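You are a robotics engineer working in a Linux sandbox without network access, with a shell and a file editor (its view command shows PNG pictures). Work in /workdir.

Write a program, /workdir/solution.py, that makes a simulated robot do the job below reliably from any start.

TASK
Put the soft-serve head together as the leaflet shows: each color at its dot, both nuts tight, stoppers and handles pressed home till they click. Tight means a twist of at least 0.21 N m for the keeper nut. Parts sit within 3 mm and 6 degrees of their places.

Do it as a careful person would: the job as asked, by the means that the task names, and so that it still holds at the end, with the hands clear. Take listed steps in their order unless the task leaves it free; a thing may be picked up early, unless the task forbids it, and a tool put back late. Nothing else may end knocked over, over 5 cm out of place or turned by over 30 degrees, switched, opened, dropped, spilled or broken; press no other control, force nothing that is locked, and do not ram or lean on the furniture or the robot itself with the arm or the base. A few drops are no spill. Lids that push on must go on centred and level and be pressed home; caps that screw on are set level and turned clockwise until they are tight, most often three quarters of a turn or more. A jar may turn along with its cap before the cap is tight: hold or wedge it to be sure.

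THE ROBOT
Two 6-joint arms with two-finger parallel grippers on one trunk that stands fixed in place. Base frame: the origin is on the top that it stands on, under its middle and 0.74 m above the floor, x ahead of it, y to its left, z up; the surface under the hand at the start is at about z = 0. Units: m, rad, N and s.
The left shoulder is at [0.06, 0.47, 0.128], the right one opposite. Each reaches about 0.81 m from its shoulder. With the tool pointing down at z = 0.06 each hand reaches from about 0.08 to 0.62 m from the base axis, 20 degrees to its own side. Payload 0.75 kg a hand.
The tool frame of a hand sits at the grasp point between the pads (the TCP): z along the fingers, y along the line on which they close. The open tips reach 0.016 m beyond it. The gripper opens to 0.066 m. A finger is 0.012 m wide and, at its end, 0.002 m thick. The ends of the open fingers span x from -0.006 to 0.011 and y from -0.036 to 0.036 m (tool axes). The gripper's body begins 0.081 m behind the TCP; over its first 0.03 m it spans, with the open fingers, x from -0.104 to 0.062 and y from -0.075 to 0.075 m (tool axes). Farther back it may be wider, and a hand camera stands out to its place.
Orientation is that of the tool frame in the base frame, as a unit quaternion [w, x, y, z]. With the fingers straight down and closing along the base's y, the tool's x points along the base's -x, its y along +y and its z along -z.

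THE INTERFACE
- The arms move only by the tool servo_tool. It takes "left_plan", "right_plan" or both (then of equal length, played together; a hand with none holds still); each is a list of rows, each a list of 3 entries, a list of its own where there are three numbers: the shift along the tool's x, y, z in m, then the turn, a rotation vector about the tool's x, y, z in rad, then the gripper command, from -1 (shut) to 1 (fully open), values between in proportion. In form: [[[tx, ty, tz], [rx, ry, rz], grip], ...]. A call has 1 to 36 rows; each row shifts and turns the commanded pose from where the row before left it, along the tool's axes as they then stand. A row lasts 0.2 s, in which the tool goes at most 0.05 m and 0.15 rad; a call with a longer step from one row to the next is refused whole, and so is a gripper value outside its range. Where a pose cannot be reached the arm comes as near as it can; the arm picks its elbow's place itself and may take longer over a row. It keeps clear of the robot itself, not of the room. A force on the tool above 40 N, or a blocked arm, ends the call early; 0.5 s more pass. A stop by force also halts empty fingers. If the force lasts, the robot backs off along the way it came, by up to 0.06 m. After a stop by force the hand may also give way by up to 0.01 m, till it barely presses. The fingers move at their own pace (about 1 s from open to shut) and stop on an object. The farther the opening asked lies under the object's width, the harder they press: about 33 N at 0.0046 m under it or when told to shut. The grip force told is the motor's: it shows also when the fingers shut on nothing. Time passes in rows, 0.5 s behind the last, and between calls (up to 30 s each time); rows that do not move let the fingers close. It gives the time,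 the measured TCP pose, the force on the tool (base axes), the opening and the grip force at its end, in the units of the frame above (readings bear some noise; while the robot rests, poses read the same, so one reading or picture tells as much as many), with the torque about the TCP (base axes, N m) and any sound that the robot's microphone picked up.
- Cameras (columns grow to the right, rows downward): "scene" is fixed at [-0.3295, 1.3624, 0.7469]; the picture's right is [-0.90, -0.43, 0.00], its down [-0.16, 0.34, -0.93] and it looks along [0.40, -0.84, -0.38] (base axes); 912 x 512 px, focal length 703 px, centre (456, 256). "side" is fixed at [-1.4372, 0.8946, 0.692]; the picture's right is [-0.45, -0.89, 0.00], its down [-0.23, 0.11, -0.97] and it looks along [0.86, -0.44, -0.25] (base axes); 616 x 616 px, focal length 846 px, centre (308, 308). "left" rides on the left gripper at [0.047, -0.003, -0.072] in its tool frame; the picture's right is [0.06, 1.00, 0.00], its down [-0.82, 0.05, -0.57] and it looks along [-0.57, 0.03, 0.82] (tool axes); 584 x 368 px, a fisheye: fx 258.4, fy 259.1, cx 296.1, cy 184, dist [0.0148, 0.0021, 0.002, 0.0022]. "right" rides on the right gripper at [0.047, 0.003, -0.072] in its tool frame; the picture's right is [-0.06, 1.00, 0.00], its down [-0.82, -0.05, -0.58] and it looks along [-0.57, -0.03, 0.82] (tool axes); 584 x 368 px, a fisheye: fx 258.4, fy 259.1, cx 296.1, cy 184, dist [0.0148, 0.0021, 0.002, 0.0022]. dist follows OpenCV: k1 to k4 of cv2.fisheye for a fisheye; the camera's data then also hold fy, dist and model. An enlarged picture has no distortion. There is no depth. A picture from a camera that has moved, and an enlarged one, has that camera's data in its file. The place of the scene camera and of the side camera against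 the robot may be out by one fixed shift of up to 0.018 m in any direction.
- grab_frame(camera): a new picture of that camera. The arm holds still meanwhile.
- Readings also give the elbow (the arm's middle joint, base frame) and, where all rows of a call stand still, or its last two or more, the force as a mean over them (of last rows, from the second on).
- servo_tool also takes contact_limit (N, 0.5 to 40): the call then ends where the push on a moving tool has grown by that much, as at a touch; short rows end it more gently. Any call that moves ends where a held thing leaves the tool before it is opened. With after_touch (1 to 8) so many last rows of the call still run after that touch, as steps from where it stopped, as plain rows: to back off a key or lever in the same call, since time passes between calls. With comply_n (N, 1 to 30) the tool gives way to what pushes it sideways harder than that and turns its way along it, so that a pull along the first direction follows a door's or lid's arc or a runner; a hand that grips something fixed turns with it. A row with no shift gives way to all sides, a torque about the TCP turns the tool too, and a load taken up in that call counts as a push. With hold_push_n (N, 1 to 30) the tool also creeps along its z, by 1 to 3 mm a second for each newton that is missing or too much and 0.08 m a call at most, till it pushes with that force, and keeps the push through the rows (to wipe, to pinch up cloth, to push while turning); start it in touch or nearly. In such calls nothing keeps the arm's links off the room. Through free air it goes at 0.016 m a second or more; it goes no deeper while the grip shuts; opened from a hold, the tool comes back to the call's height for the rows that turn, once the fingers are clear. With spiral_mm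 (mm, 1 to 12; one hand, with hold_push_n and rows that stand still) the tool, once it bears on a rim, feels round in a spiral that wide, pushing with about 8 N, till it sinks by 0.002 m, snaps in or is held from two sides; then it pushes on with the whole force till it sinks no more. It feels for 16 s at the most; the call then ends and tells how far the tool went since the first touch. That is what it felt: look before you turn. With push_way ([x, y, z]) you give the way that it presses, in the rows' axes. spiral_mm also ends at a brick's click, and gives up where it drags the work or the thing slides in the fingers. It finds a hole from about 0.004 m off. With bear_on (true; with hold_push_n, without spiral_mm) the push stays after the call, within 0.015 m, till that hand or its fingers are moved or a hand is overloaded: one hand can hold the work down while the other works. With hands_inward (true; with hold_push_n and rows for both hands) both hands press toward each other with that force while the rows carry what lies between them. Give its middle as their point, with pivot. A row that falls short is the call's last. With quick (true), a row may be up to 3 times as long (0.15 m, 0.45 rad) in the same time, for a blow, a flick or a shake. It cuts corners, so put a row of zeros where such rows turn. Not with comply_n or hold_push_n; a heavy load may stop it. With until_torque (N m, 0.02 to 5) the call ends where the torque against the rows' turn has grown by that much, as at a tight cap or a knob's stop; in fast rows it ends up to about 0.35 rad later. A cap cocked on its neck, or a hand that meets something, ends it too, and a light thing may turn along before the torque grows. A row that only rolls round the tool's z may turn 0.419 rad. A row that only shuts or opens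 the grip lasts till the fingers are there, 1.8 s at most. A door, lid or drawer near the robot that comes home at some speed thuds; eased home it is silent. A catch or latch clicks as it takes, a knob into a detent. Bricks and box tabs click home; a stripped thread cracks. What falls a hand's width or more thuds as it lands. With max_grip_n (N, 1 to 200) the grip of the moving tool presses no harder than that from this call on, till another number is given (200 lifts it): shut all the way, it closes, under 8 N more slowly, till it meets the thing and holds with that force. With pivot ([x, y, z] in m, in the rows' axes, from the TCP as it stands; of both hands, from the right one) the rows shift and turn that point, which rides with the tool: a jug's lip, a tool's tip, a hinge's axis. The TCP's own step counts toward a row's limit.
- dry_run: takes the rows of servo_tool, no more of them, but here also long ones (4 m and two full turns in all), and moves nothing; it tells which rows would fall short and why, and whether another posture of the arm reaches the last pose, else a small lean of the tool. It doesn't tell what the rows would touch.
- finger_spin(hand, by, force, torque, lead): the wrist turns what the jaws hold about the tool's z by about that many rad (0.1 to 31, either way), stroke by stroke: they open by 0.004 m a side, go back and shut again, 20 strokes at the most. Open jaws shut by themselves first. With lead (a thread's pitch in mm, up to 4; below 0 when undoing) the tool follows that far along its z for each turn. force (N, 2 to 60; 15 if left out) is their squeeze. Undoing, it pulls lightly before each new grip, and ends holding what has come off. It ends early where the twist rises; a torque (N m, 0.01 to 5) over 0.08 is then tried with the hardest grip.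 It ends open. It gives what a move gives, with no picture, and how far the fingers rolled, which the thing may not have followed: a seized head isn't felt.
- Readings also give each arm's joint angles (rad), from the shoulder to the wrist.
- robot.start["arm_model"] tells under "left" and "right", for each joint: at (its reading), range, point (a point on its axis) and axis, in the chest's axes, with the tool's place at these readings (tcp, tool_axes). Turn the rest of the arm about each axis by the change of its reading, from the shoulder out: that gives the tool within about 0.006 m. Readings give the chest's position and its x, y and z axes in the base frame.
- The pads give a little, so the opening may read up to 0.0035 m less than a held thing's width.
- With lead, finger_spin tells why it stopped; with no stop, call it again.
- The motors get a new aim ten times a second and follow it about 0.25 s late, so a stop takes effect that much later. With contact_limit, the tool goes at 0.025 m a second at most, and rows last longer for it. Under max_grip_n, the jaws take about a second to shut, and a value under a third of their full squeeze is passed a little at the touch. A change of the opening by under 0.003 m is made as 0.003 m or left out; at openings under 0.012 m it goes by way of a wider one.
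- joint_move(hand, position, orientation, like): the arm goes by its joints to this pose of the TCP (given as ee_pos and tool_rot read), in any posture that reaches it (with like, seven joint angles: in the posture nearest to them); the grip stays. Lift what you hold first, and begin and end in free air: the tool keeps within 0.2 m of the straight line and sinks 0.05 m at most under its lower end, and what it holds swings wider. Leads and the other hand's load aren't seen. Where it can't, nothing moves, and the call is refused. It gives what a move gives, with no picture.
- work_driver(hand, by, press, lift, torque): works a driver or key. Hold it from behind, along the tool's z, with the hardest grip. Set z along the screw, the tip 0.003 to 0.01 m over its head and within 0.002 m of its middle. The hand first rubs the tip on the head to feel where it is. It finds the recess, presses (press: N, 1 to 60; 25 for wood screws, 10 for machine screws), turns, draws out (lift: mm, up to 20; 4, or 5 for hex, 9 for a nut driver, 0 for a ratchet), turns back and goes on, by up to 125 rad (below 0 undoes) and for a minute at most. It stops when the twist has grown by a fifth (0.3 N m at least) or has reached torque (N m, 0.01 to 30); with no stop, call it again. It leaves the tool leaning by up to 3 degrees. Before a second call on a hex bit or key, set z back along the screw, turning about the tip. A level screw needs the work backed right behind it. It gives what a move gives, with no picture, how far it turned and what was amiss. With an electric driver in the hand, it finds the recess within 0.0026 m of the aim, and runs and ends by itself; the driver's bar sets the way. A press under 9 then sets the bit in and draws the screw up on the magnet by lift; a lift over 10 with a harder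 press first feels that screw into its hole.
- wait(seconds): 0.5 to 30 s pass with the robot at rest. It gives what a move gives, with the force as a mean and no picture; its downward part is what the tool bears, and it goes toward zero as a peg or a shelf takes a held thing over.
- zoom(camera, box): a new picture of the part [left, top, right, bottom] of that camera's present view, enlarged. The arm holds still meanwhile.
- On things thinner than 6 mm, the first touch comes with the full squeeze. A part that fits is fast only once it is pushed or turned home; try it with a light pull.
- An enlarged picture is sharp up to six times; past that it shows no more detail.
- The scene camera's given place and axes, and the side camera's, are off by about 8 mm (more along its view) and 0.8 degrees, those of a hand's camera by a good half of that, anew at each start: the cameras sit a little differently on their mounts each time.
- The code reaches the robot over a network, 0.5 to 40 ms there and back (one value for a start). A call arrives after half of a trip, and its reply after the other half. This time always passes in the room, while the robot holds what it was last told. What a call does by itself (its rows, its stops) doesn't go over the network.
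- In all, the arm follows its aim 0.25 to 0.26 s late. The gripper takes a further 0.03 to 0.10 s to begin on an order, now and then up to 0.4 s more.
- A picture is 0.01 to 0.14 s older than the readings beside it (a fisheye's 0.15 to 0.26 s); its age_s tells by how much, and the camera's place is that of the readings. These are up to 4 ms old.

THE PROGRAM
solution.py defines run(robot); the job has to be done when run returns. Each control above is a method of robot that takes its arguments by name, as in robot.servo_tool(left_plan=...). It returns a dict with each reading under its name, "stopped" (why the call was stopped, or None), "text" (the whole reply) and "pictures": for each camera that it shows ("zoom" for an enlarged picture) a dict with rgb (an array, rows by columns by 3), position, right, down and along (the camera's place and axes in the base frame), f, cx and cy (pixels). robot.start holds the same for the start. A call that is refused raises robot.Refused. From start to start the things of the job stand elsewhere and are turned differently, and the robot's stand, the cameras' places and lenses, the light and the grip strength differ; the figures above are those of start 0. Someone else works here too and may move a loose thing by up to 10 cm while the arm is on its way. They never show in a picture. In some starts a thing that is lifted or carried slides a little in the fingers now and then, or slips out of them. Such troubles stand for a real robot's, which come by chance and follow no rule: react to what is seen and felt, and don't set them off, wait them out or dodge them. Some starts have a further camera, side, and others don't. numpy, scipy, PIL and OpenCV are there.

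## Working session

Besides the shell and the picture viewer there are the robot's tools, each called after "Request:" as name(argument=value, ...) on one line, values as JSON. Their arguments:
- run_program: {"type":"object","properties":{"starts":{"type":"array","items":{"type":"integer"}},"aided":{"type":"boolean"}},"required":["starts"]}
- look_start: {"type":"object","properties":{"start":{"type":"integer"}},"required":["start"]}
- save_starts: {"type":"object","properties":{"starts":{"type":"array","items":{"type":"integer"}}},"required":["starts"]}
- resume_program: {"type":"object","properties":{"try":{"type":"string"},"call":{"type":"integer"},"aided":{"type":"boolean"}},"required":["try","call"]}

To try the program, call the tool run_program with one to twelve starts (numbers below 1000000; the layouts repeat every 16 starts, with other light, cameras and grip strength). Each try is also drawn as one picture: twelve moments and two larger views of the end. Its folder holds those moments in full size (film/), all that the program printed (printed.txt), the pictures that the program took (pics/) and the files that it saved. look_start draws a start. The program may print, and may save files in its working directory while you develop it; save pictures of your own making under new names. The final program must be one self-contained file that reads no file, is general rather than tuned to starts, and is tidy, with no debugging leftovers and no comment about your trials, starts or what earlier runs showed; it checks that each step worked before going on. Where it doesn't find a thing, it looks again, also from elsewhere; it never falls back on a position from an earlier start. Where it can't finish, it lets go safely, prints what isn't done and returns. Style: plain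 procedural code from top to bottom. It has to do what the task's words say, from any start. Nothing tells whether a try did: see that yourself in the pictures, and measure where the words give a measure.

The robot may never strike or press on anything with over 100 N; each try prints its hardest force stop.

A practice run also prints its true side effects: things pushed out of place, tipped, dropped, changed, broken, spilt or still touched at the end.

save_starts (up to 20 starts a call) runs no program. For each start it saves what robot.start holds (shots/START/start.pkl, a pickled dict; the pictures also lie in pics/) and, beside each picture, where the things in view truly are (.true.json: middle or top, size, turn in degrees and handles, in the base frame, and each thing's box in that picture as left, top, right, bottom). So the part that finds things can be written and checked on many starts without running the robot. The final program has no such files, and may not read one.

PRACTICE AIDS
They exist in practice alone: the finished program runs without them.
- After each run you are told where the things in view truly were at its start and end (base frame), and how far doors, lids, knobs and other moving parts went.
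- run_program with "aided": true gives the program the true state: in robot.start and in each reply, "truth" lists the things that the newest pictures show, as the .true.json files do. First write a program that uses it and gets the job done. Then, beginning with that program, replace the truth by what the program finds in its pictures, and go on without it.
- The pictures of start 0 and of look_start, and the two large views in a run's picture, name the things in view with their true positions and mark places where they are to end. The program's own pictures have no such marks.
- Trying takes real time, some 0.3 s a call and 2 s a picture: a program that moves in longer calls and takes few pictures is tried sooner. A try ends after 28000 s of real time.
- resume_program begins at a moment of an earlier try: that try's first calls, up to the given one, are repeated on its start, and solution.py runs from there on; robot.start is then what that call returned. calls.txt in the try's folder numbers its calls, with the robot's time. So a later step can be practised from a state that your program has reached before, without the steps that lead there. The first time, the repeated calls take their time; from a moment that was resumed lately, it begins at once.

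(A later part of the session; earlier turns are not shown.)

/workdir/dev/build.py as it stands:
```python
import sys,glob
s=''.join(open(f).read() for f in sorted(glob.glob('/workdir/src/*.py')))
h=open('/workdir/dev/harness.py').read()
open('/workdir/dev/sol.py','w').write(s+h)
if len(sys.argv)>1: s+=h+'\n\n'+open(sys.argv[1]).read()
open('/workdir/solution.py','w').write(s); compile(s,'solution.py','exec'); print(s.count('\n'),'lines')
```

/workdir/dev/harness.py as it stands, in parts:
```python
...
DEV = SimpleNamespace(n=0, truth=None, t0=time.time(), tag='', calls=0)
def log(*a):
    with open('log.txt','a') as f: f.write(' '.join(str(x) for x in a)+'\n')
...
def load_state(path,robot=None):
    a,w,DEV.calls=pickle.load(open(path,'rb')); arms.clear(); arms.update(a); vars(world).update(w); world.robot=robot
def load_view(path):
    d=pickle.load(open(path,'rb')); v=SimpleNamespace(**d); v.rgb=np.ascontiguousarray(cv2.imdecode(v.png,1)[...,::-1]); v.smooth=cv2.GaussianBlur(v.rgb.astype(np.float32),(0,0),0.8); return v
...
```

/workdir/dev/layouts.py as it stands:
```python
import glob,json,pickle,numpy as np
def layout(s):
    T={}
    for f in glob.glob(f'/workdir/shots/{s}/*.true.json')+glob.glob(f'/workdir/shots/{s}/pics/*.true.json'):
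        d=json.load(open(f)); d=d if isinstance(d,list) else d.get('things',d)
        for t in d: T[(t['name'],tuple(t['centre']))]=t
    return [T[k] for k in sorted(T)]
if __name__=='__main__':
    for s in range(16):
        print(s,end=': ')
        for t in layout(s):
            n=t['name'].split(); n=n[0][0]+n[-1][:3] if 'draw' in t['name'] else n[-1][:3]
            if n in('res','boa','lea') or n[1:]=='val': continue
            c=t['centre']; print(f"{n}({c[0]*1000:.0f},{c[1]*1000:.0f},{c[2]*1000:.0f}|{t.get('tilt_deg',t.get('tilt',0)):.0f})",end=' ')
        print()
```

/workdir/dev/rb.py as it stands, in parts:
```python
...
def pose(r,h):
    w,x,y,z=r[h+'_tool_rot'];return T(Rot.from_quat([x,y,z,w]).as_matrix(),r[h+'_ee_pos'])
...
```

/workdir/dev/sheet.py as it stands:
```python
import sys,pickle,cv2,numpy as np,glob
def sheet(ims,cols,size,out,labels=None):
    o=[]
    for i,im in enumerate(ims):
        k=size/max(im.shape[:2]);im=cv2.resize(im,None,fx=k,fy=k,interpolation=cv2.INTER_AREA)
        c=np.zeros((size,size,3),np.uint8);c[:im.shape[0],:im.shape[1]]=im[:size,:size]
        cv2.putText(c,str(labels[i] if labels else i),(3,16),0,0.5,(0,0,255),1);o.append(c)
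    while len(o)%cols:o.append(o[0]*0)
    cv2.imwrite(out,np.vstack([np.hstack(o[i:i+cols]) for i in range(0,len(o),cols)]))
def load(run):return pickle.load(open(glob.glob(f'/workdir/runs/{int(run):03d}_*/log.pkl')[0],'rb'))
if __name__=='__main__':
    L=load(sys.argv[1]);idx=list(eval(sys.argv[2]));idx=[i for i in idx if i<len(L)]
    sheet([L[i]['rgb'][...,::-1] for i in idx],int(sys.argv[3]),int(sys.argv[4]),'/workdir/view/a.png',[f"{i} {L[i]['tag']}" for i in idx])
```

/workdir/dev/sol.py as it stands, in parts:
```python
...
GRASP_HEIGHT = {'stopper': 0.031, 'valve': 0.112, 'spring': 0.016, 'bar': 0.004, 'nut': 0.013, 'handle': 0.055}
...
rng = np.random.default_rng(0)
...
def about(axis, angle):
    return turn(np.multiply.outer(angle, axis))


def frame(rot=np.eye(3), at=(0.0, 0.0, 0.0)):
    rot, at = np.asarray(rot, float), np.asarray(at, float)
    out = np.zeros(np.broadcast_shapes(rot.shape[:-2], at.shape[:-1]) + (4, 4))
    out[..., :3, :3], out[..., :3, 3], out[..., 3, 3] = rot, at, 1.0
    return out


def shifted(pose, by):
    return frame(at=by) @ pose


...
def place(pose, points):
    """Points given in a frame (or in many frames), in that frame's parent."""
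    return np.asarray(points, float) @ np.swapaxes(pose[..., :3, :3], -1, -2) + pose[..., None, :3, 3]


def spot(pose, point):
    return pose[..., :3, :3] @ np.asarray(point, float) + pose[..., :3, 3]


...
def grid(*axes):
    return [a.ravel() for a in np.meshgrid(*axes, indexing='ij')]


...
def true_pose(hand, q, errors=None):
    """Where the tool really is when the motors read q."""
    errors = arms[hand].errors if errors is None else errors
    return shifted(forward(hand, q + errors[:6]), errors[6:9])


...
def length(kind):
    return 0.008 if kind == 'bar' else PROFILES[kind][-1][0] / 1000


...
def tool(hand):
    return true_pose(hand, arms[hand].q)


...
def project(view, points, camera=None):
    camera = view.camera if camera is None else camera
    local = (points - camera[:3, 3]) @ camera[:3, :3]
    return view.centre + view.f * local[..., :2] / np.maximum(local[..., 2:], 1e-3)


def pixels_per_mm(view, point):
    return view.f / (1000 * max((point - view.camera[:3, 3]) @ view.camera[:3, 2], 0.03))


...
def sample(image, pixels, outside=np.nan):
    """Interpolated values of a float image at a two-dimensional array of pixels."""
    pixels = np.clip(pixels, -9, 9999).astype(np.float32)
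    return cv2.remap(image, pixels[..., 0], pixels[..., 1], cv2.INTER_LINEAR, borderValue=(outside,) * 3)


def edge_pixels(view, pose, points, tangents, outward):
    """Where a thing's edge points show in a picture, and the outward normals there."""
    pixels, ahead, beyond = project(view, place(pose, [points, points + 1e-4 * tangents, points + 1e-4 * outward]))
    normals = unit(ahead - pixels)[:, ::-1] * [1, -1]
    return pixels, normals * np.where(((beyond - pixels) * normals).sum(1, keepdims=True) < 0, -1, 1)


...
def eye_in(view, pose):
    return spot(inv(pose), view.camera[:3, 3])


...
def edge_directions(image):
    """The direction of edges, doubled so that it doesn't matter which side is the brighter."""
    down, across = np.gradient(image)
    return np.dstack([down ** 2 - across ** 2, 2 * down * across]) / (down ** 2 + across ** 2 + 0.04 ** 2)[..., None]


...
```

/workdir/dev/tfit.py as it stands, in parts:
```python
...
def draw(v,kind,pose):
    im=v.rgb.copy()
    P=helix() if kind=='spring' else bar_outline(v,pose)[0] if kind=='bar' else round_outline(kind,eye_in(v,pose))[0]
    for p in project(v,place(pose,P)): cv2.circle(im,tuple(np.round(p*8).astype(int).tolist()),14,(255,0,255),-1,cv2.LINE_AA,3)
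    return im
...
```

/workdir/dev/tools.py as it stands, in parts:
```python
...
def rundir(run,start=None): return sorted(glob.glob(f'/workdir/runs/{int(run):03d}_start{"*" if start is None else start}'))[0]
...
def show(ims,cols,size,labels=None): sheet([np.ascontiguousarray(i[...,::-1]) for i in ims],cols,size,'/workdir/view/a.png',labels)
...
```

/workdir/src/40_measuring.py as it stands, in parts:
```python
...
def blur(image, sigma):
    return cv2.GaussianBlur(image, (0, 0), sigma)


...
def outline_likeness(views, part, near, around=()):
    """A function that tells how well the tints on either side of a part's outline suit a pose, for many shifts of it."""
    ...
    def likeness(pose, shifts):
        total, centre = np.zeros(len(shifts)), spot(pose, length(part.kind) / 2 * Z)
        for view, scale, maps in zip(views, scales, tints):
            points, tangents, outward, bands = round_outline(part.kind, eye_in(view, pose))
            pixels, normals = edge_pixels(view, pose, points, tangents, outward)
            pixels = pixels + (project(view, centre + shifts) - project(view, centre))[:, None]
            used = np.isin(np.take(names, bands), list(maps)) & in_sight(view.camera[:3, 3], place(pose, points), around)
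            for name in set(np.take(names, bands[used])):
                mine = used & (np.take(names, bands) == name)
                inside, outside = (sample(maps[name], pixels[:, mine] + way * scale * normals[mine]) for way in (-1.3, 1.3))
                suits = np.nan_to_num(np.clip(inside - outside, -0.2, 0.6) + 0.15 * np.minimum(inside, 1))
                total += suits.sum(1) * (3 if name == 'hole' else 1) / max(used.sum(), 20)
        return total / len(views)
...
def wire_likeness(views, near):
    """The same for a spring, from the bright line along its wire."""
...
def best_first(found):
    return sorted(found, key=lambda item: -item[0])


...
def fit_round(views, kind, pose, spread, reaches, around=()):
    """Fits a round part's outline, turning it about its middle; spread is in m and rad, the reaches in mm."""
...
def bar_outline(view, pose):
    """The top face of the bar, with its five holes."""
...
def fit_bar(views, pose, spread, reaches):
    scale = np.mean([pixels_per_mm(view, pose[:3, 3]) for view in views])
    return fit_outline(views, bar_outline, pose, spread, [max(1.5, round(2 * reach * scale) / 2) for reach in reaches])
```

View /workdir/view/a.png

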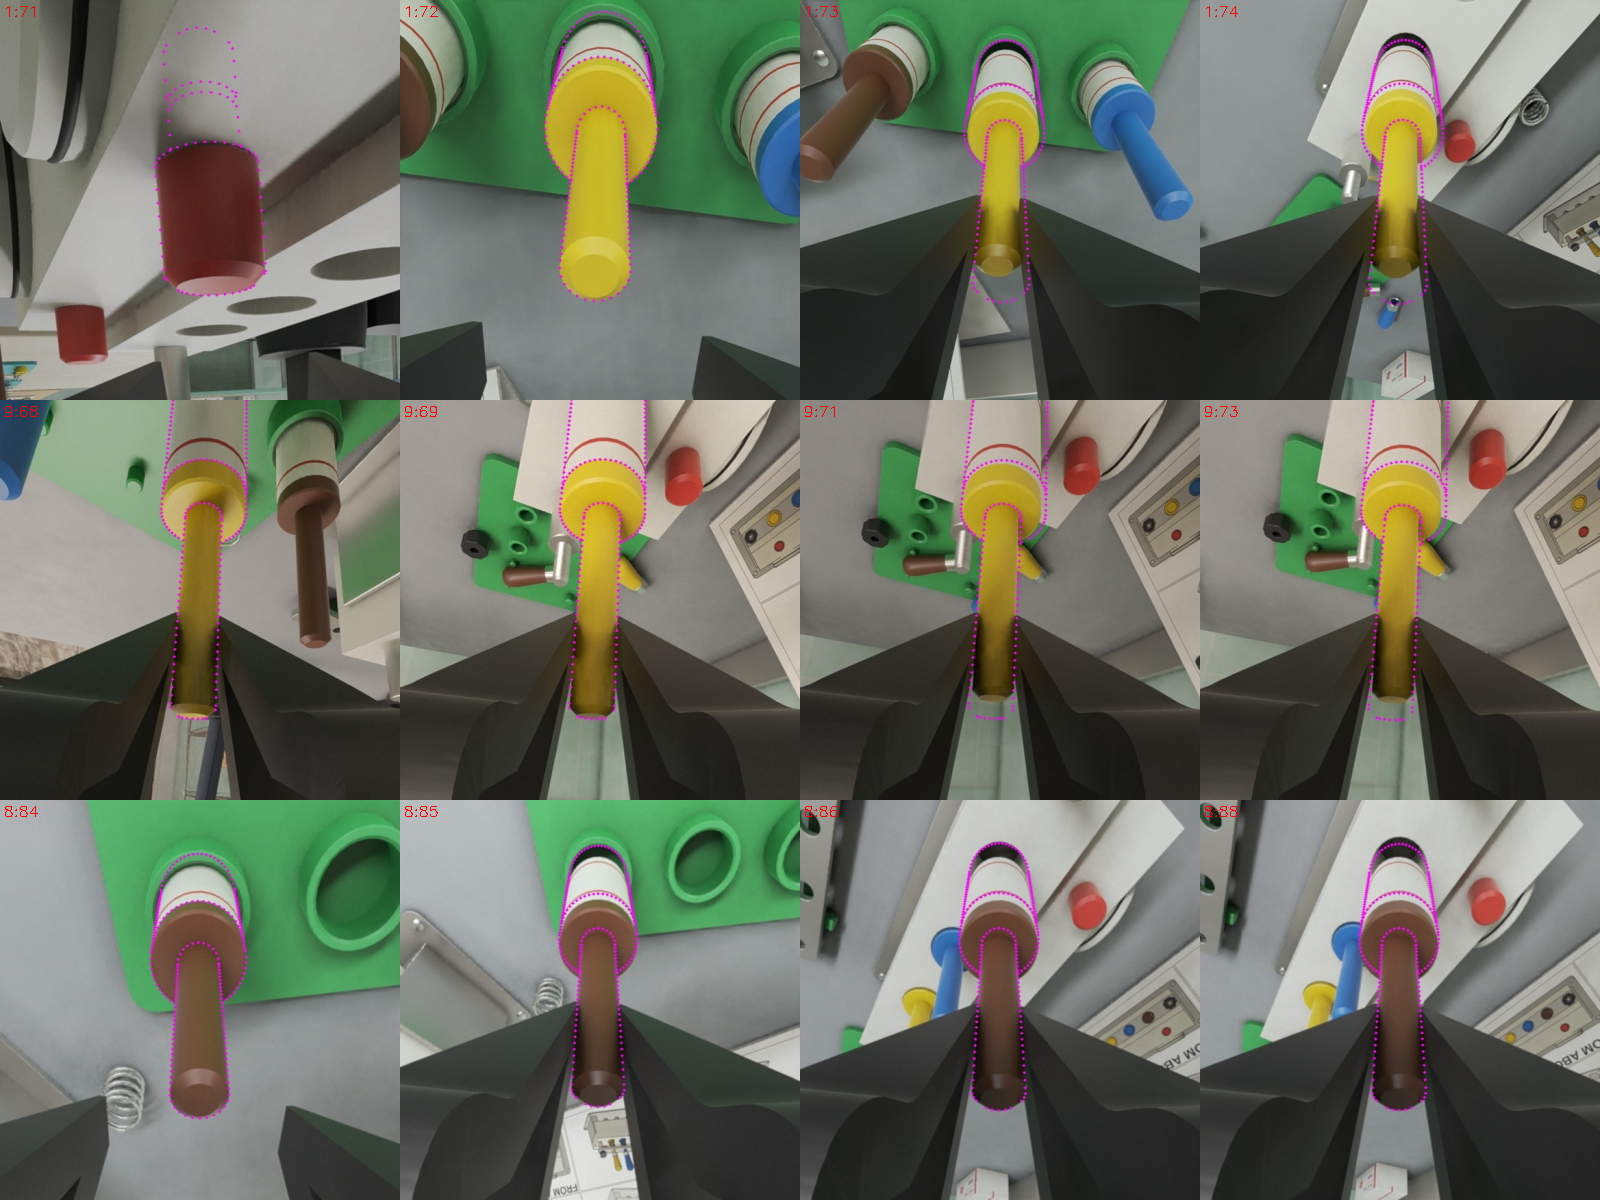

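```bash
cd /workdir/dev && python3 layouts.py; cat tools.py | head -30; python3 - <<'E'
from layouts import layout
for t in layout(0): print(t)
E
```

```text
0: chan(447,-299,12|87) bar(230,8,18|0) nut(278,-269,18|0) nut(413,-392,10|0) sto(212,-120,9|90) sto(271,-222,17|90) spr(74,112,15|0) spr(240,253,15|0) spr(466,158,15|0) than(331,-457,12|87) vhan(292,-173,20|87) 
1: chan(443,-242,20|87) bar(190,145,18|0) nut(216,-260,10|0) nut(342,-225,18|0) sto(234,-22,9|90) sto(244,-189,9|90) spr(112,265,15|0) spr(179,292,15|0) spr(448,66,15|0) than(521,-280,12|87) vhan(389,-54,12|87) 
2: chan(332,-225,42|0) bar(175,29,18|0) nut(115,-229,10|0) nut(342,-378,10|0) sto(85,-91,9|90) sto(152,-132,9|90) spr(153,201,15|0) spr(165,247,15|0) spr(215,447,15|0) than(239,-404,12|87) vhan(291,-192,20|87) 
3: chan(376,-310,20|87) bar(184,40,18|0) nut(128,-212,10|0) nut(258,-302,10|0) sto(210,-203,9|90) sto(220,-137,9|90) spr(249,70,15|0) spr(282,-72,17|15) spr(289,412,15|0) than(427,-402,19|85) vhan(362,-176,12|87) 
4: chan(468,-123,12|87) bar(211,41,18|0) nut(226,-383,18|0) nut(227,-331,18|0) sto(191,-238,17|90) sto(240,-113,9|90) spr(305,427,15|0) spr(421,175,15|0) spr(462,-37,15|0) than(294,-310,20|87) vhan(274,-229,20|87) 
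5: chan(398,-231,20|87) bar(182,69,18|0) nut(87,-264,10|0) nut(350,-274,18|0) sto(304,-227,17|90) sto(367,-59,9|90) spr(110,296,15|0) spr(272,138,15|0) spr(331,557,15|0) than(387,-327,16|97) vhan(402,-138,20|87) 
6: chan(363,-185,42|0) bar(145,-5,18|0) nut(53,-171,10|0) nut(407,-355,10|0) sto(119,-178,9|90) sto(184,-220,9|90) spr(234,-29,17|18) spr(247,244,11|90) spr(405,203,15|0) than(362,-245,42|0) vhan(363,-125,42|0) 
7: chan(472,-211,12|87) bar(185,-22,18|0) nut(244,-388,18|0) nut(300,-358,18|0) sto(290,-152,9|90) sto(308,-266,17|90) spr(188,256,23|0) spr(211,122,15|0) spr(391,188,15|0) than(327,-415,16|96) vhan(400,-216,19|85) 
8: chan(350,-370,20|87) bar(170,-70,18|0) nut(30,-257,10|0) nut(130,-277,14|90) sto(90,-165,9|90) sto(177,-237,9|90) spr(67,-102,15|0) spr(214,31,11|90) spr(342,110,15|0) than(382,-432,20|87) vhan(299,-197,14|91) 
9: chan(339,-352,20|87) bar(194,-95,18|0) nut(124,-310,10|0) nut(274,-326,18|0) sto(233,-269,9|90) sto(277,-184,9|90) spr(286,140,23|0) spr(422,345,15|0) spr(497,264,15|0) than(430,-395,20|87) vhan(446,-301,19|85) 
10: chan(383,-330,15|96) bar(138,-47,18|0) nut(266,-371,18|0) nut(281,-496,13|31) sto(167,-287,9|90) sto(232,-318,17|90) spr(211,-61,11|90) spr(233,220,23|0) spr(390,137,15|0) than(319,-425,20|87) vhan(281,-250,18|102) 
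11: chan(409,-161,12|87) bar(158,-15,18|0) nut(242,-398,18|0) nut(267,-340,18|0) sto(221,-240,17|90) sto(266,-156,9|90) spr(162,272,11|90) spr(267,163,11|90) spr(421,47,15|0) than(414,-360,12|87) vhan(347,-149,12|87) 
12: chan(435,-388,17|100) bar(246,-38,18|0) nut(265,-449,18|0) nut(355,-375,18|0) sto(247,-282,12|100) sto(279,-328,17|90) spr(155,39,15|0) spr(241,113,15|0) spr(362,278,11|90) than(502,-510,12|87) vhan(446,-263,12|87) 
13: chan(440,-220,19|85) bar(189,63,18|0) nut(220,-127,10|0) nut(381,-262,18|0) sto(284,-135,17|90) sto(312,-199,29|0) spr(176,224,15|0) spr(270,174,11|90) spr(328,454,11|90) than(443,-363,12|87) vhan(414,-119,17|77) 
14: chan(410,-327,20|87) bar(202,-4,18|0) nut(155,-305,10|0) nut(310,-299,18|0) sto(89,-136,9|90) sto(197,-168,9|90) spr(96,109,15|0) spr(190,310,15|0) spr(458,192,15|0) than(365,-389,19|85) vhan(323,-143,13|91) 
15: chan(563,-228,12|87) bar(233,5,18|0) nut(362,-458,10|0) nut(400,-395,10|0) sto(304,-236,29|0) sto(346,-174,17|90) spr(175,112,15|0) spr(182,280,11|90) spr(190,406,15|0) than(406,-301,42|0) vhan(487,-213,12|87) 
import sys,glob; sys.path.insert(0,'/workdir/dev')
from sol import *
from sheet import sheet
def rundir(run,start=None): return sorted(glob.glob(f'/workdir/runs/{int(run):03d}_start{"*" if start is None else start}'))[0]
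def views(run,start=None,idx=None):
    fs=sorted(glob.glob(rundir(run,start)+'/v/*.pkl'))
    return [load_view(f) for i,f in enumerate(fs) if idx is None or i in idx]
def show(ims,cols,size,labels=None): sheet([np.ascontiguousarray(i[...,::-1]) for i in ims],cols,size,'/workdir/view/a.png',labels)
if __name__=='__main__':
    V=views(sys.argv[1],sys.argv[2],set(eval(sys.argv[3])))
    show([v.rgb for v in V],int(sys.argv[4]),int(sys.argv[5]),[f'{v.n} {str(v.tag)[:22]}' for v in V])
{'name': 'bar rest', 'centre': [0.23, 0.008, 0.007], 'size': [0.154, 0.044, 0.014], 'yaw': -63.0, 'tilt': 0, 'foot_top_z': [0.0, 0.014], 'box': [178, -10, 296, 68]}
{'name': 'chocolate draw handle', 'centre': [0.447, -0.299, 0.012], 'size': [0.026, 0.026, 0.067], 'yaw': -32.0, 'tilt': 87, 'foot_top_z': [-0.006, 0.029], 'box': [78, 140, 107, 166]}
{'name': 'chocolate draw valve', 'centre': [0.435, 0.255, 0.072], 'size': [0.028, 0.028, 0.128], 'yaw': -87.0, 'tilt': 0, 'foot_top_z': [0.008, 0.136]}
{'name': 'handle board', 'centre': [0.284, -0.246, 0.015], 'size': [0.2, 0.17, 0.029], 'yaw': -84.0, 'tilt': 0, 'foot_top_z': [0.0, 0.029], 'box': [34, 0, 165, 131]}
{'name': 'keeper bar', 'centre': [0.23, 0.008, 0.018], 'size': [0.224, 0.03, 0.008], 'yaw': -63.0, 'tilt': 0, 'foot_top_z': [0.014, 0.022], 'box': [162, -14, 321, 74]}
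{'name': 'keeper nut', 'centre': [0.278, -0.269, 0.018], 'size': [0.028, 0.028, 0.02], 'yaw': 151.0, 'tilt': 0, 'foot_top_z': [0.008, 0.028], 'box': [70, 61, 92, 83]}
{'name': 'keeper nut', 'centre': [0.413, -0.392, 0.01], 'size': [0.028, 0.028, 0.02], 'yaw': 25.0, 'tilt': 0, 'foot_top_z': [0.0, 0.02], 'box': [52, 132, 66, 149]}
{'name': 'prime stopper', 'centre': [0.212, -0.12, 0.009], 'size': [0.018, 0.018, 0.04], 'yaw': -102.0, 'tilt': 90, 'foot_top_z': [0.0, 0.018], 'box': [143, 4, 164, 36]}
{'name': 'prime stopper', 'centre': [0.271, -0.222, 0.017], 'size': [0.018, 0.018, 0.04], 'yaw': 59.0, 'tilt': 90, 'foot_top_z': [0.006, 0.028], 'box': [92, 50, 109, 79]}
{'name': 'return spring', 'centre': [0.074, 0.112, 0.015], 'size': [0.022, 0.022, 0.029], 'yaw': 5.0, 'tilt': 0, 'foot_top_z': [0.0, 0.029], 'box': [316, -90, 339, -67]}
{'name': 'return spring', 'centre': [0.24, 0.253, 0.015], 'size': [0.022, 0.022, 0.029], 'yaw': -50.0, 'tilt': 0, 'foot_top_z': [0.0, 0.029], 'box': [401, 48, 424, 67]}
{'name': 'return spring', 'centre': [0.466, 0.158, 0.015], 'size': [0.022, 0.022, 0.029], 'yaw': -120.0, 'tilt': 0, 'foot_top_z': [0.0, 0.029], 'box': [319, 174, 332, 193]}
{'name': 'twist draw handle', 'centre': [0.331, -0.457, 0.012], 'size': [0.026, 0.026, 0.067], 'yaw': -95.0, 'tilt': 87, 'foot_top_z': [-0.006, 0.029], 'box': [20, 85, 43, 122]}
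{'name': 'twist draw valve', 'centre': [0.43, 0.367, 0.072], 'size': [0.028, 0.028, 0.128], 'yaw': -87.0, 'tilt': 0, 'foot_top_z': [0.008, 0.136]}
{'name': 'vanilla draw handle', 'centre': [0.292, -0.173, 0.02], 'size': [0.026, 0.026, 0.067], 'yaw': 0.0, 'tilt': 87, 'foot_top_z': [0.002, 0.037], 'box': [105, 60, 146, 87]}
{'name': 'vanilla draw valve', 'centre': [0.433, 0.311, 0.072], 'size': [0.028, 0.028, 0.128], 'yaw': -87.0, 'tilt': 0, 'foot_top_z': [0.008, 0.136]}
```

```bash
cd /workdir && python3 - <<'E'
import re
p='src/40_measuring.py'; s=open(p).read()
s=s.replace("""        total, centre = np.zeros(len(shifts)), spot(pose, length(part.kind) / 2 * Z)
""","""        total = np.zeros(len(shifts))
""")
s=s.replace("""            pixels, normals = edge_pixels(view, pose, points, tangents, outward)
            pixels = pixels + (project(view, centre + shifts) - project(view, centre))[:, None]
""","""            normals = edge_pixels(view, pose, points, tangents, outward)[1]
            pixels = project(view, place(pose, points) + shifts[:, None])
""")
s+='''

def bar_likeness(view, near):
    """How well the edges in a picture run along the bar's outline, for many shifts of a pose."""
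    scale = pixels_per_mm(view, near)
    edges = edge_directions(scale * blur(np.log(view.smooth.mean(2) + 20), 0.5 * scale)).astype(np.float32)

    def likeness(pose, shifts):
        points, tangents, outward = bar_outline(view, pose)
        across, down = edge_pixels(view, pose, points, tangents, outward)[1].T
        seen = sample(edges, project(view, place(pose, points) + shifts[:, None]), 0.0)
        return (seen[..., 0] * (down ** 2 - across ** 2) + seen[..., 1] * 2 * down * across).mean(1)
    return likeness


def slipped_poses(likeness, kind, pose, hand_axes):
    """Poses to which a part may have slid and swung between the pads, the likeliest first."""
    steps, hold = np.arange(-11, 12) * 0.0015, GRASP_HEIGHT[kind] * Z
    shifts = np.stack(grid(steps, [0], steps), 1) @ hand_axes.T
    found = []
    for angle in np.arange(-10, 11) * (0.035 if kind in ('valve', 'bar') else 0.06):
        rot = about(hand_axes[:, 1], angle) @ pose[:3, :3]
        swung = frame(rot, spot(pose, hold) - rot @ hold)
        scores = likeness(swung, shifts) - 2 * norm(shifts, axis=1) - 0.1 * abs(angle)
        found.append((scores.max(), shifted(swung, shifts[scores.argmax()])))
    return [pose for _, pose in best_first(found)]


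def measure_held(view, part, pose):
    """The likeness and pose of a part in the fingers, which keeps its last known pose unless another suits better."""
    near, still = spot(pose, length(part.kind) / 2 * Z), np.zeros((1, 3))
    if part.kind == 'bar':
        likeness = bar_likeness(view, near)
    else:
        likeness = wire_likeness([view], near) if part.kind == 'spring' else outline_likeness([view], part, near)
    found = []
    for start in [pose] + slipped_poses(likeness, part.kind, pose, true_pose(view.hand, view.q)[:3, :3])[:3]:
        if part.kind == 'bar':
            fitted, share = fit_bar([view], start, [0.001, 0.002, 0.002, 0.04, 0.03, 0.02], (2, 1.2, 0.8, 0.5, 0.4))
        elif part.kind == 'spring':
            fitted, share = start, 0
        else:
            fitted, share = fit_round([view], part.kind, start, (0.001, 0.03), (0.8, 0.5, 0.3, 0.2, 0.2))
        found.append((likeness(fitted, still)[0] + 0.4 * share + (0 if found else 0.03), fitted))
    DEV.found = found
    return best_first(found)[0]
'''
open(p,'w').write(s)
E
python3 dev/build.py >/dev/null
cat > dev/thold.py <<'E'
from tools import *
import re,time
def holds(run,s):
    d=rundir(run,s); load_state(d+'/state0.pkl'); out=[]; part=None; base=None
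    for l in open(d+'/log.txt'):
        w=l.split()
        if l.startswith('====='): part=SimpleNamespace(kind=w[1],colour=w[2],pose=None); first=None; ang=w[5]
        if w and w[0]=='hold':
            v=load_view(f'{d}/v/{int(w[1]):04d}.pkl')
            if first is None: first=v.held
            out.append((part,v,first,ang))
    return out
def terr(v,part,pose):
    DEV.truth=v.truth; c=spot(pose,length(part.kind)/2*Z); T=[t for t in v.truth if {'valve':'draw valve','handle':'draw handle','bar':'keeper bar'}.get(part.kind,part.kind) in t['name']]
    if not T: return np.full(3,np.nan)
    return (c-np.array(min(T,key=lambda t:norm(np.array(t['centre'])-c))['centre']))*1000
if __name__=='__main__':
  kinds=sys.argv[3].split(','); os.chdir('/tmp')
  for s in eval(sys.argv[2]):
    for part,v,first,ang in holds(sys.argv[1],s):
        if part.kind not in kinds: continue
        t0=time.time(); sc,P=measure_held(v,part,v.tool@first); dt=time.time()-t0; f=[round(float(x[0]),2) for x in DEV.found]
        H=inv(v.tool)@P; at=GRASP_HEIGHT[part.kind]*Z
        # perturbed prior
        rot=about(Y,rng.uniform(-.2,.2))@H[:3,:3]; pr=frame(rot,spot(H,at)+rng.uniform(-.01,.01,3)*[1,0,1]-rot@at)
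        sc2,P2=measure_held(v,part,v.tool@pr)
        print(s,v.n,part.kind,ang,f,'d',((spot(H,at)-spot(first,at))*1000).round(1),f'{np.degrees(np.cross(first[:3,2],H[:3,2])[1]):.1f}','T',terr(v,part,P).round(1),f'| {sc2:.2f}',((P2-P)[:3,3]*1000).round(1),f'{dt:.1f}s')
E
cd dev && python3 thold.py 21 "[1,9,8,3]" valve
```

```text
1 73 valve 15 [0.42, 0.85, 0.88, 0.72] d [-3.2 -0.1 13.8] 0.3 T [ 3.3 -2.   0. ] | 0.89 [ 0.1 -0.  -0.3] 0.3s
1 74 valve 15 [0.32, 0.82, 0.67, 0.81] d [-3.3 -0.2 14.2] 1.1 T [ 3.8 -1.5  0.3] | 0.82 [ 0. -0. -0.] 0.3s
1 76 valve 15 [0.47, 0.81, 0.81, 0.66] d [-3.3 -0.2 13.9] 1.8 T [ 3.5 -0.9  0.5] | 0.82 [-0.  -0.  -0.1] 0.3s
1 78 valve 15 [0.53, 0.74, 0.83, 0.82] d [-3.4 -0.2 13.1] 2.3 T [ 3.2 -1.5  0.6] | 0.83 [-0.  0. -0.] 0.3s
1 80 valve 15 [0.47, 0.81, 0.81, 0.65] d [-3.7 -0.1 11. ] 1.9 T [ 3.6 -1.6  0.9] | 0.81 [-0.  -0.  -0.2] 0.3s
1 82 valve 15 [0.23, 0.8, 0.8, 0.79] d [-4.2 -0.1  9.6] -2.0 T [ 3.7 -0.9  0.2] | 0.79 [ 0.  -0.  -0.2] 0.3s
1 84 valve 15 [0.31, 0.69, 0.81, 0.8] d [-4.3 -0.1  8.9] 0.5 T [ 4.1 -1.7  0.5] | 0.80 [ 0.  -0.  -0.1] 0.3s
1 86 valve 15 [0.26, 0.8, 0.81, 0.8] d [-4.3 -0.1  8.5] -2.0 T [ 3.6 -1.6  0.4] | 0.81 [ 0.  -0.  -0.2] 0.3s
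1 88 valve 15 [0.4, 0.81, 0.81, 0.68] d [-4.3 -0.1  8.5] 1.4 T [ 3.1 -0.9 -0.4] | 0.81 [-0. -0. -0.] 0.3s
9 68 valve 35 [0.71, 0.67, 0.68, 0.66] d [-0.1 -0.   0.1] 1.6 T [-4.1  1.9  0.7] | 0.68 [ 0.1  0.  -0. ] 0.3s
9 69 valve 35 [0.79, 0.77, 0.76, 0.76] d [-0.2 -0.1  0.2] 1.9 T [-1.3  2.3  0. ] | 0.77 [ 0.1 -0.   0. ] 0.3s
9 71 valve 35 [0.54, 0.74, 0.73, 0.74] d [-0.5  0.   8. ] 0.3 T [-1.5  2.7 -0.2] | 0.74 [-0.   0.  -0.1] 0.3s
9 73 valve 35 [0.53, 0.75, 0.75, 0.74] d [-0.7  0.   8.3] 0.4 T [-1.3  1.6  0.5] | 0.75 [ 0.1 -0.2  0.1] 0.3s
9 75 valve 35 [0.56, 0.75, 0.75, 0.75] d [-0.9  0.   8.3] 1.9 T [-0.9  2.6  0.1] | 0.75 [-0.  0. -0.] 0.3s
9 77 valve 35 [0.55, 0.75, 0.73, 0.72] d [-0.8  0.   8.2] 1.5 T [-0.5  1.8 -0.1] | 0.74 [ 0.1 -0.1  0.1] 0.3s
9 79 valve 35 [0.53, 0.71, 0.74, 0.69] d [-0.8 -0.   8. ] 1.2 T [-1.1  2.   0. ] | 0.74 [ 0.1 -0.1  0. ] 0.3s
9 81 valve 35 [0.58, 0.66, 0.66, 0.67] d [-0.1  0.   8. ] 0.1 T [-1.   1.6 -0.9] | 0.70 [-0.3  1.6  0.5] 0.3s
9 83 valve 35 [0.55, 0.69, 0.64, 0.65] d [-0.5 -0.   8. ] 1.4 T [-1.2  2.4 -0.6] | 0.71 [-0.1  0.7  0.3] 0.3s
8 77 valve 35 [0.69, 0.65, 0.64, 0.62] d [-0.3 -0.3  0. ] 1.8 T [-3.   3.7 -1.2] | 0.64 [-0.2 -0.  -0. ] 0.3s
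8 78 valve 35 [0.7, 0.68, 0.68, 0.69] d [-0.3 -0.2  0.2] 1.9 T [0.6 3.2 0.4] | 0.67 [ 0.3 -0.4 -0.2] 0.3s
8 81 valve 25 [0.78, 0.75, 0.71, 0.69] d [-0.7  0.   0.3] 0.9 T [-2.1  4.3 -1.5] | 0.75 [-0.  0.  0.] 0.3s
8 82 valve 25 [0.72, 0.69, 0.65, 0.68] d [-0.5 -0.   0.1] 0.7 T [-0.4  3.1 -0.8] | 0.68 [-0.  0. -0.] 0.3s
8 85 valve 15 [0.64, 0.87, 0.87, 0.86] d [ 0.4 -0.   0.1] -2.1 T [-1.7  3.2 -1.1] | 0.87 [ 0.   0.  -0.2] 0.3s
8 86 valve 15 [0.74, 0.73, 0.73, 0.72] d [ 0.3 -0.1  0.2] -2.0 T [ 0.2  3.  -0.4] | 0.73 [-0.  -0.1  0.1] 0.3s
8 88 valve 15 [0.68, 0.74, 0.73, 0.65] d [ 0.4 -0.1  0.2] -2.1 T [ 0.5  3.2 -0.2] | 0.74 [ 0.   0.  -0.1] 0.3s
8 90 valve 15 [0.63, 0.76, 0.76, 0.63] d [ 0.4 -0.1  0.1] -2.1 T [ 0.1  2.5 -1.3] | 0.76 [-0.  0.  0.] 0.3s
8 92 valve 15 [0.75, 0.75, 0.76, 0.74] d [ 0.4 -0.1  0. ] -2.1 T [-0.2  3.1 -0. ] | 0.76 [-0. -0.  0.] 0.3s
8 94 valve 15 [0.72, 0.75, 0.74, 0.68] d [ 0.3 -0.1  0.1] -2.0 T [-0.1  2.8 -0.9] | 0.75 [ 0. -0.  0.] 0.3s
8 96 valve 15 [0.79, 0.76, 0.76, 0.64] d [ 0.2 -0.1  0.1] -1.3 T [-0.2  2.3 -0.7] | 0.76 [ 0.  0. -0.] 0.4s
8 98 valve 15 [0.73, 0.71, 0.71, 0.6] d [ 0.2 -0.1  0.1] -1.2 T [ 0.3  3.1 -0.4] | 0.71 [ 0.  -0.  -0.1] 0.3s
8 100 valve 15 [0.75, 0.72, 0.73, 0.59] d [ 0.2 -0.1  0.1] -1.2 T [ 0.5  3.1 -0.8] | 0.73 [-0. -0.  0.] 0.3s
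3 73 valve 25 [0.7, 0.64, 0.63, 0.58] d [ 0.   0.  -0.2] 0.3 T [-8.1  3.   0.7] | 0.66 [-0.1 -0.  -0.3] 0.3s
3 74 valve 25 [0.8, 0.67, 0.68, 0.77] d [ 0.1  0.  -0.2] 0.2 T [-8.3  2.4  0.3] | 0.77 [ 0. -0. -0.] 0.3s
3 77 valve 15 [0.7, 0.91, 0.91, 0.91] d [0.4 0.2 0.1] -2.4 T [-6.9  2.5  0.9] | 0.91 [-0. -0. -0.] 0.3s
3 78 valve 15 [0.58, 0.67, 0.66, 0.68] d [0.4 0.  0.1] -2.9 T [-8.2  1.9 -0.2] | 0.66 [ 1.4 -2.5  0.1] 0.3s
3 81 valve 0 [0.76, 0.73, 0.73, 0.73] d [ 0.3  0.  -0.1] -0.0 T [-7.7  2.5 -0.3] | 0.74 [-0.  -0.  -0.2] 0.3s
3 82 valve 0 [0.64, 0.56, 0.54, 0.61] d [ 0.3  0.  -0.1] -0.1 T [-7.9  2.7 -0.7] | 0.68 [-0.2 20.4 -1.2] 0.3s
3 84 valve 0 [0.45, 0.55, 0.6, 0.51] d [-0.1  0.1  0. ] 2.9 T [-7.9  2.2 -0.1] | 0.60 [-0. -0. -0.] 0.3s
3 86 valve 0 [0.48, 0.56, 0.5, 0.52] d [ 0.   0.1 -0.1] 2.7 T [-8.   2.3  0.1] | 0.53 [ 0.   1.3 -0.2] 0.3s
3 88 valve 0 [0.47, 0.58, 0.5, 0.52] d [-0.   0.1  0. ] 2.6 T [-8.3  2.6 -0.3] | 0.58 [-0.   0.  -0.1] 0.3s
3 90 valve 0 [0.48, 0.48, 0.47, 0.49] d [-2.2 -0.1  2.6] 3.5 T [-7.7  3.7 -3. ] | 0.48 [-0.   0.8  3.1] 0.3s
3 92 valve 0 [0.5, 0.58, 0.53, 0.49] d [-0.   0.  -0.2] 2.5 T [-8.5  2.6 -0.5] | 0.57 [0.1 0.3 0.2] 0.3s
3 94 valve 0 [0.48, 0.61, 0.55, 0.53] d [-0.1  0.  -0.1] 2.6 T [-8.1  2.2 -1. ] | 0.58 [ 0.1  1.4 -0.1] 0.3s
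```

```bash
cd /workdir/dev && cat > t2.py <<'E'
from thold import *
from tfit import draw
ims=[];lab=[]
for a in sys.argv[3:]:
    r,s,ns=a.split(':'); ns=eval('['+ns+']')
    for part,v,first,ang in holds(r,int(s)):
        if v.n in ns:
            sc,P=measure_held(v,part,v.tool@first); ims.append(draw(v,part.kind,P)); lab.append(f'{s}:{v.n} {sc:.2f}')
show(ims,int(sys.argv[1]),int(sys.argv[2]),lab)
E
python3 t2.py 3 520 21:3:77,78,81,82,90 21:9:81
python3 - <<'E'
from thold import *
for r,s,n in ((21,1,73),(21,8,85),(21,3,77),(21,8,81)):
  for part,v,first,ang in holds(r,s):
    if v.n==n:
        sc,P=measure_held(v,part,v.tool@first); e=eye_in(v,P); b=np.arctan2(e[1],e[0]); zs=np.arange(0,.056,.00025)
        A=b+np.linspace(-.4,.4,9); pts=np.stack(np.broadcast_arrays(.014*np.cos(A)[None],.014*np.sin(A)[None],zs[:,None]),-1)
        px=project(v,place(P,pts.reshape(-1,3))).reshape(len(zs),9,2); c=sample(v.smooth,px).mean(1); red=(c[:,0]-c[:,1])/c.sum(1)
        print(n,[(round(z*1000,2),round(float(x),3)) for z,x in zip(zs,red) if x>np.nanmedian(red)+.025])
E
```

```text
73 [(np.float64(8.0), 0.017), (np.float64(8.25), 0.023), (np.float64(8.5), 0.029), (np.float64(8.75), 0.035), (np.float64(9.0), 0.042), (np.float64(9.25), 0.048), (np.float64(9.5), 0.053), (np.float64(9.75), 0.055), (np.float64(10.0), 0.056), (np.float64(10.25), 0.053), (np.float64(10.5), 0.05), (np.float64(10.75), 0.044), (np.float64(11.0), 0.037), (np.float64(11.25), 0.031), (np.float64(11.5), 0.024), (np.float64(11.75), 0.018), (np.float64(44.0), 0.015), (np.float64(44.25), 0.025), (np.float64(44.5), 0.037), (np.float64(44.75), 0.052), (np.float64(45.0), 0.068), (np.float64(45.25), 0.085), (np.float64(45.5), 0.098), (np.float64(45.75), 0.108), (np.float64(46.0), 0.107), (np.float64(46.25), 0.095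), (np.float64(46.5), 0.082), (np.float64(46.75), 0.065), (np.float64(47.0), 0.049), (np.float64(47.25), 0.035), (np.float64(47.5), 0.023), (np.float64(47.75), 0.013), (np.float64(54.75), 0.014), (np.float64(55.0), 0.017), (np.float64(55.25), 0.02), (np.float64(55.5), 0.021), (np.float64(55.75), 0.022)]
85 [(np.float64(8.25), 0.018), (np.float64(8.5), 0.023), (np.float64(8.75), 0.027), (np.float64(9.0), 0.032), (np.float64(9.25), 0.036), (np.float64(9.5), 0.039), (np.float64(9.75), 0.041), (np.float64(10.0), 0.043), (np.float64(10.25), 0.042), (np.float64(10.5), 0.04), (np.float64(10.75), 0.037), (np.float64(11.0), 0.034), (np.float64(11.25), 0.029), (np.float64(11.5), 0.025), (np.float64(11.75), 0.02), (np.float64(12.0), 0.016), (np.float64(44.0), 0.019), (np.float64(44.25), 0.028), (np.float64(44.5), 0.039), (np.float64(44.75), 0.05), (np.float64(45.0), 0.062), (np.float64(45.25), 0.073), (np.float64(45.5), 0.081), (np.float64(45.75), 0.083), (np.float64(46.0), 0.081), (np.float64(46.25), 0.074), (np.float64(46.5), 0.062), (np.float64(46.75), 0.051), (np.float64(47.0), 0.039), (np.float64(47.25), 0.028), (np.float64(47.5), 0.019), (np.float64(54.5), 0.018), (np.float64(54.75), 0.025), (np.float64(55.0), 0.033), (np.float64(55.25), 0.041), (np.float64(55.5), 0.046), (np.float64(55.75), 0.051)]
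77 [(np.float64(7.75), 0.033), (np.float64(8.0), 0.041), (np.float64(8.25), 0.05), (np.float64(8.5), 0.06), (np.float64(8.75), 0.071), (np.float64(9.0), 0.081), (np.float64(9.25), 0.092), (np.float64(9.5), 0.1), (np.float64(9.75), 0.102), (np.float64(10.0), 0.098), (np.float64(10.25), 0.093), (np.float64(10.5), 0.085), (np.float64(10.75), 0.074), (np.float64(11.0), 0.062), (np.float64(11.25), 0.052), (np.float64(11.5), 0.043), (np.float64(11.75), 0.036), (np.float64(26.0), 0.038), (np.float64(26.25), 0.048), (np.float64(26.5), 0.061), (np.float64(26.75), 0.077), (np.float64(27.0), 0.094), (np.float64(27.25), 0.111), (np.float64(27.5), 0.122), (np.float64(27.75), 0.127), (np.float64(28.0), 0.128), (np.float64(28.25), 0.116), (np.float64(28.5), 0.099), (np.float64(28.75), 0.083), (np.float64(29.0), 0.068), (np.float64(29.25), 0.055), (np.float64(29.5), 0.043), (np.float64(29.75), 0.034), (np.float64(44.0), 0.033), (np.float64(44.25), 0.044), (np.float64(44.5), 0.059), (np.float64(44.75), 0.08), (np.float64(45.0), 0.105), (np.float64(45.25), 0.131), (np.float64(45.5), 0.156), (np.float64(45.75), 0.171), (np.float64(46.0), 0.163), (np.float64(46.25), 0.147), (np.float64(46.5), 0.121), (np.float64(46.75), 0.095), (np.float64(47.0), 0.072), (np.float64(47.25), 0.054), (np.float64(47.5), 0.04)]
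81 [(np.float64(26.75), 0.02), (np.float64(27.0), 0.041), (np.float64(27.25), 0.066), (np.float64(27.5), 0.096), (np.float64(27.75), 0.124), (np.float64(28.0), 0.138), (np.float64(28.25), 0.131), (np.float64(28.5), 0.107), (np.float64(28.75), 0.079), (np.float64(29.0), 0.051), (np.float64(29.25), 0.03), (np.float64(29.5), 0.013), (np.float64(44.5), 0.019), (np.float64(44.75), 0.04), (np.float64(45.0), 0.072), (np.float64(45.25), 0.112), (np.float64(45.5), 0.158), (np.float64(45.75), 0.182), (np.float64(46.0), 0.18), (np.float64(46.25), 0.141), (np.float64(46.5), 0.098), (np.float64(46.75), 0.061), (np.float64(47.0), 0.034), (np.float64(47.25), 0.015)]
```

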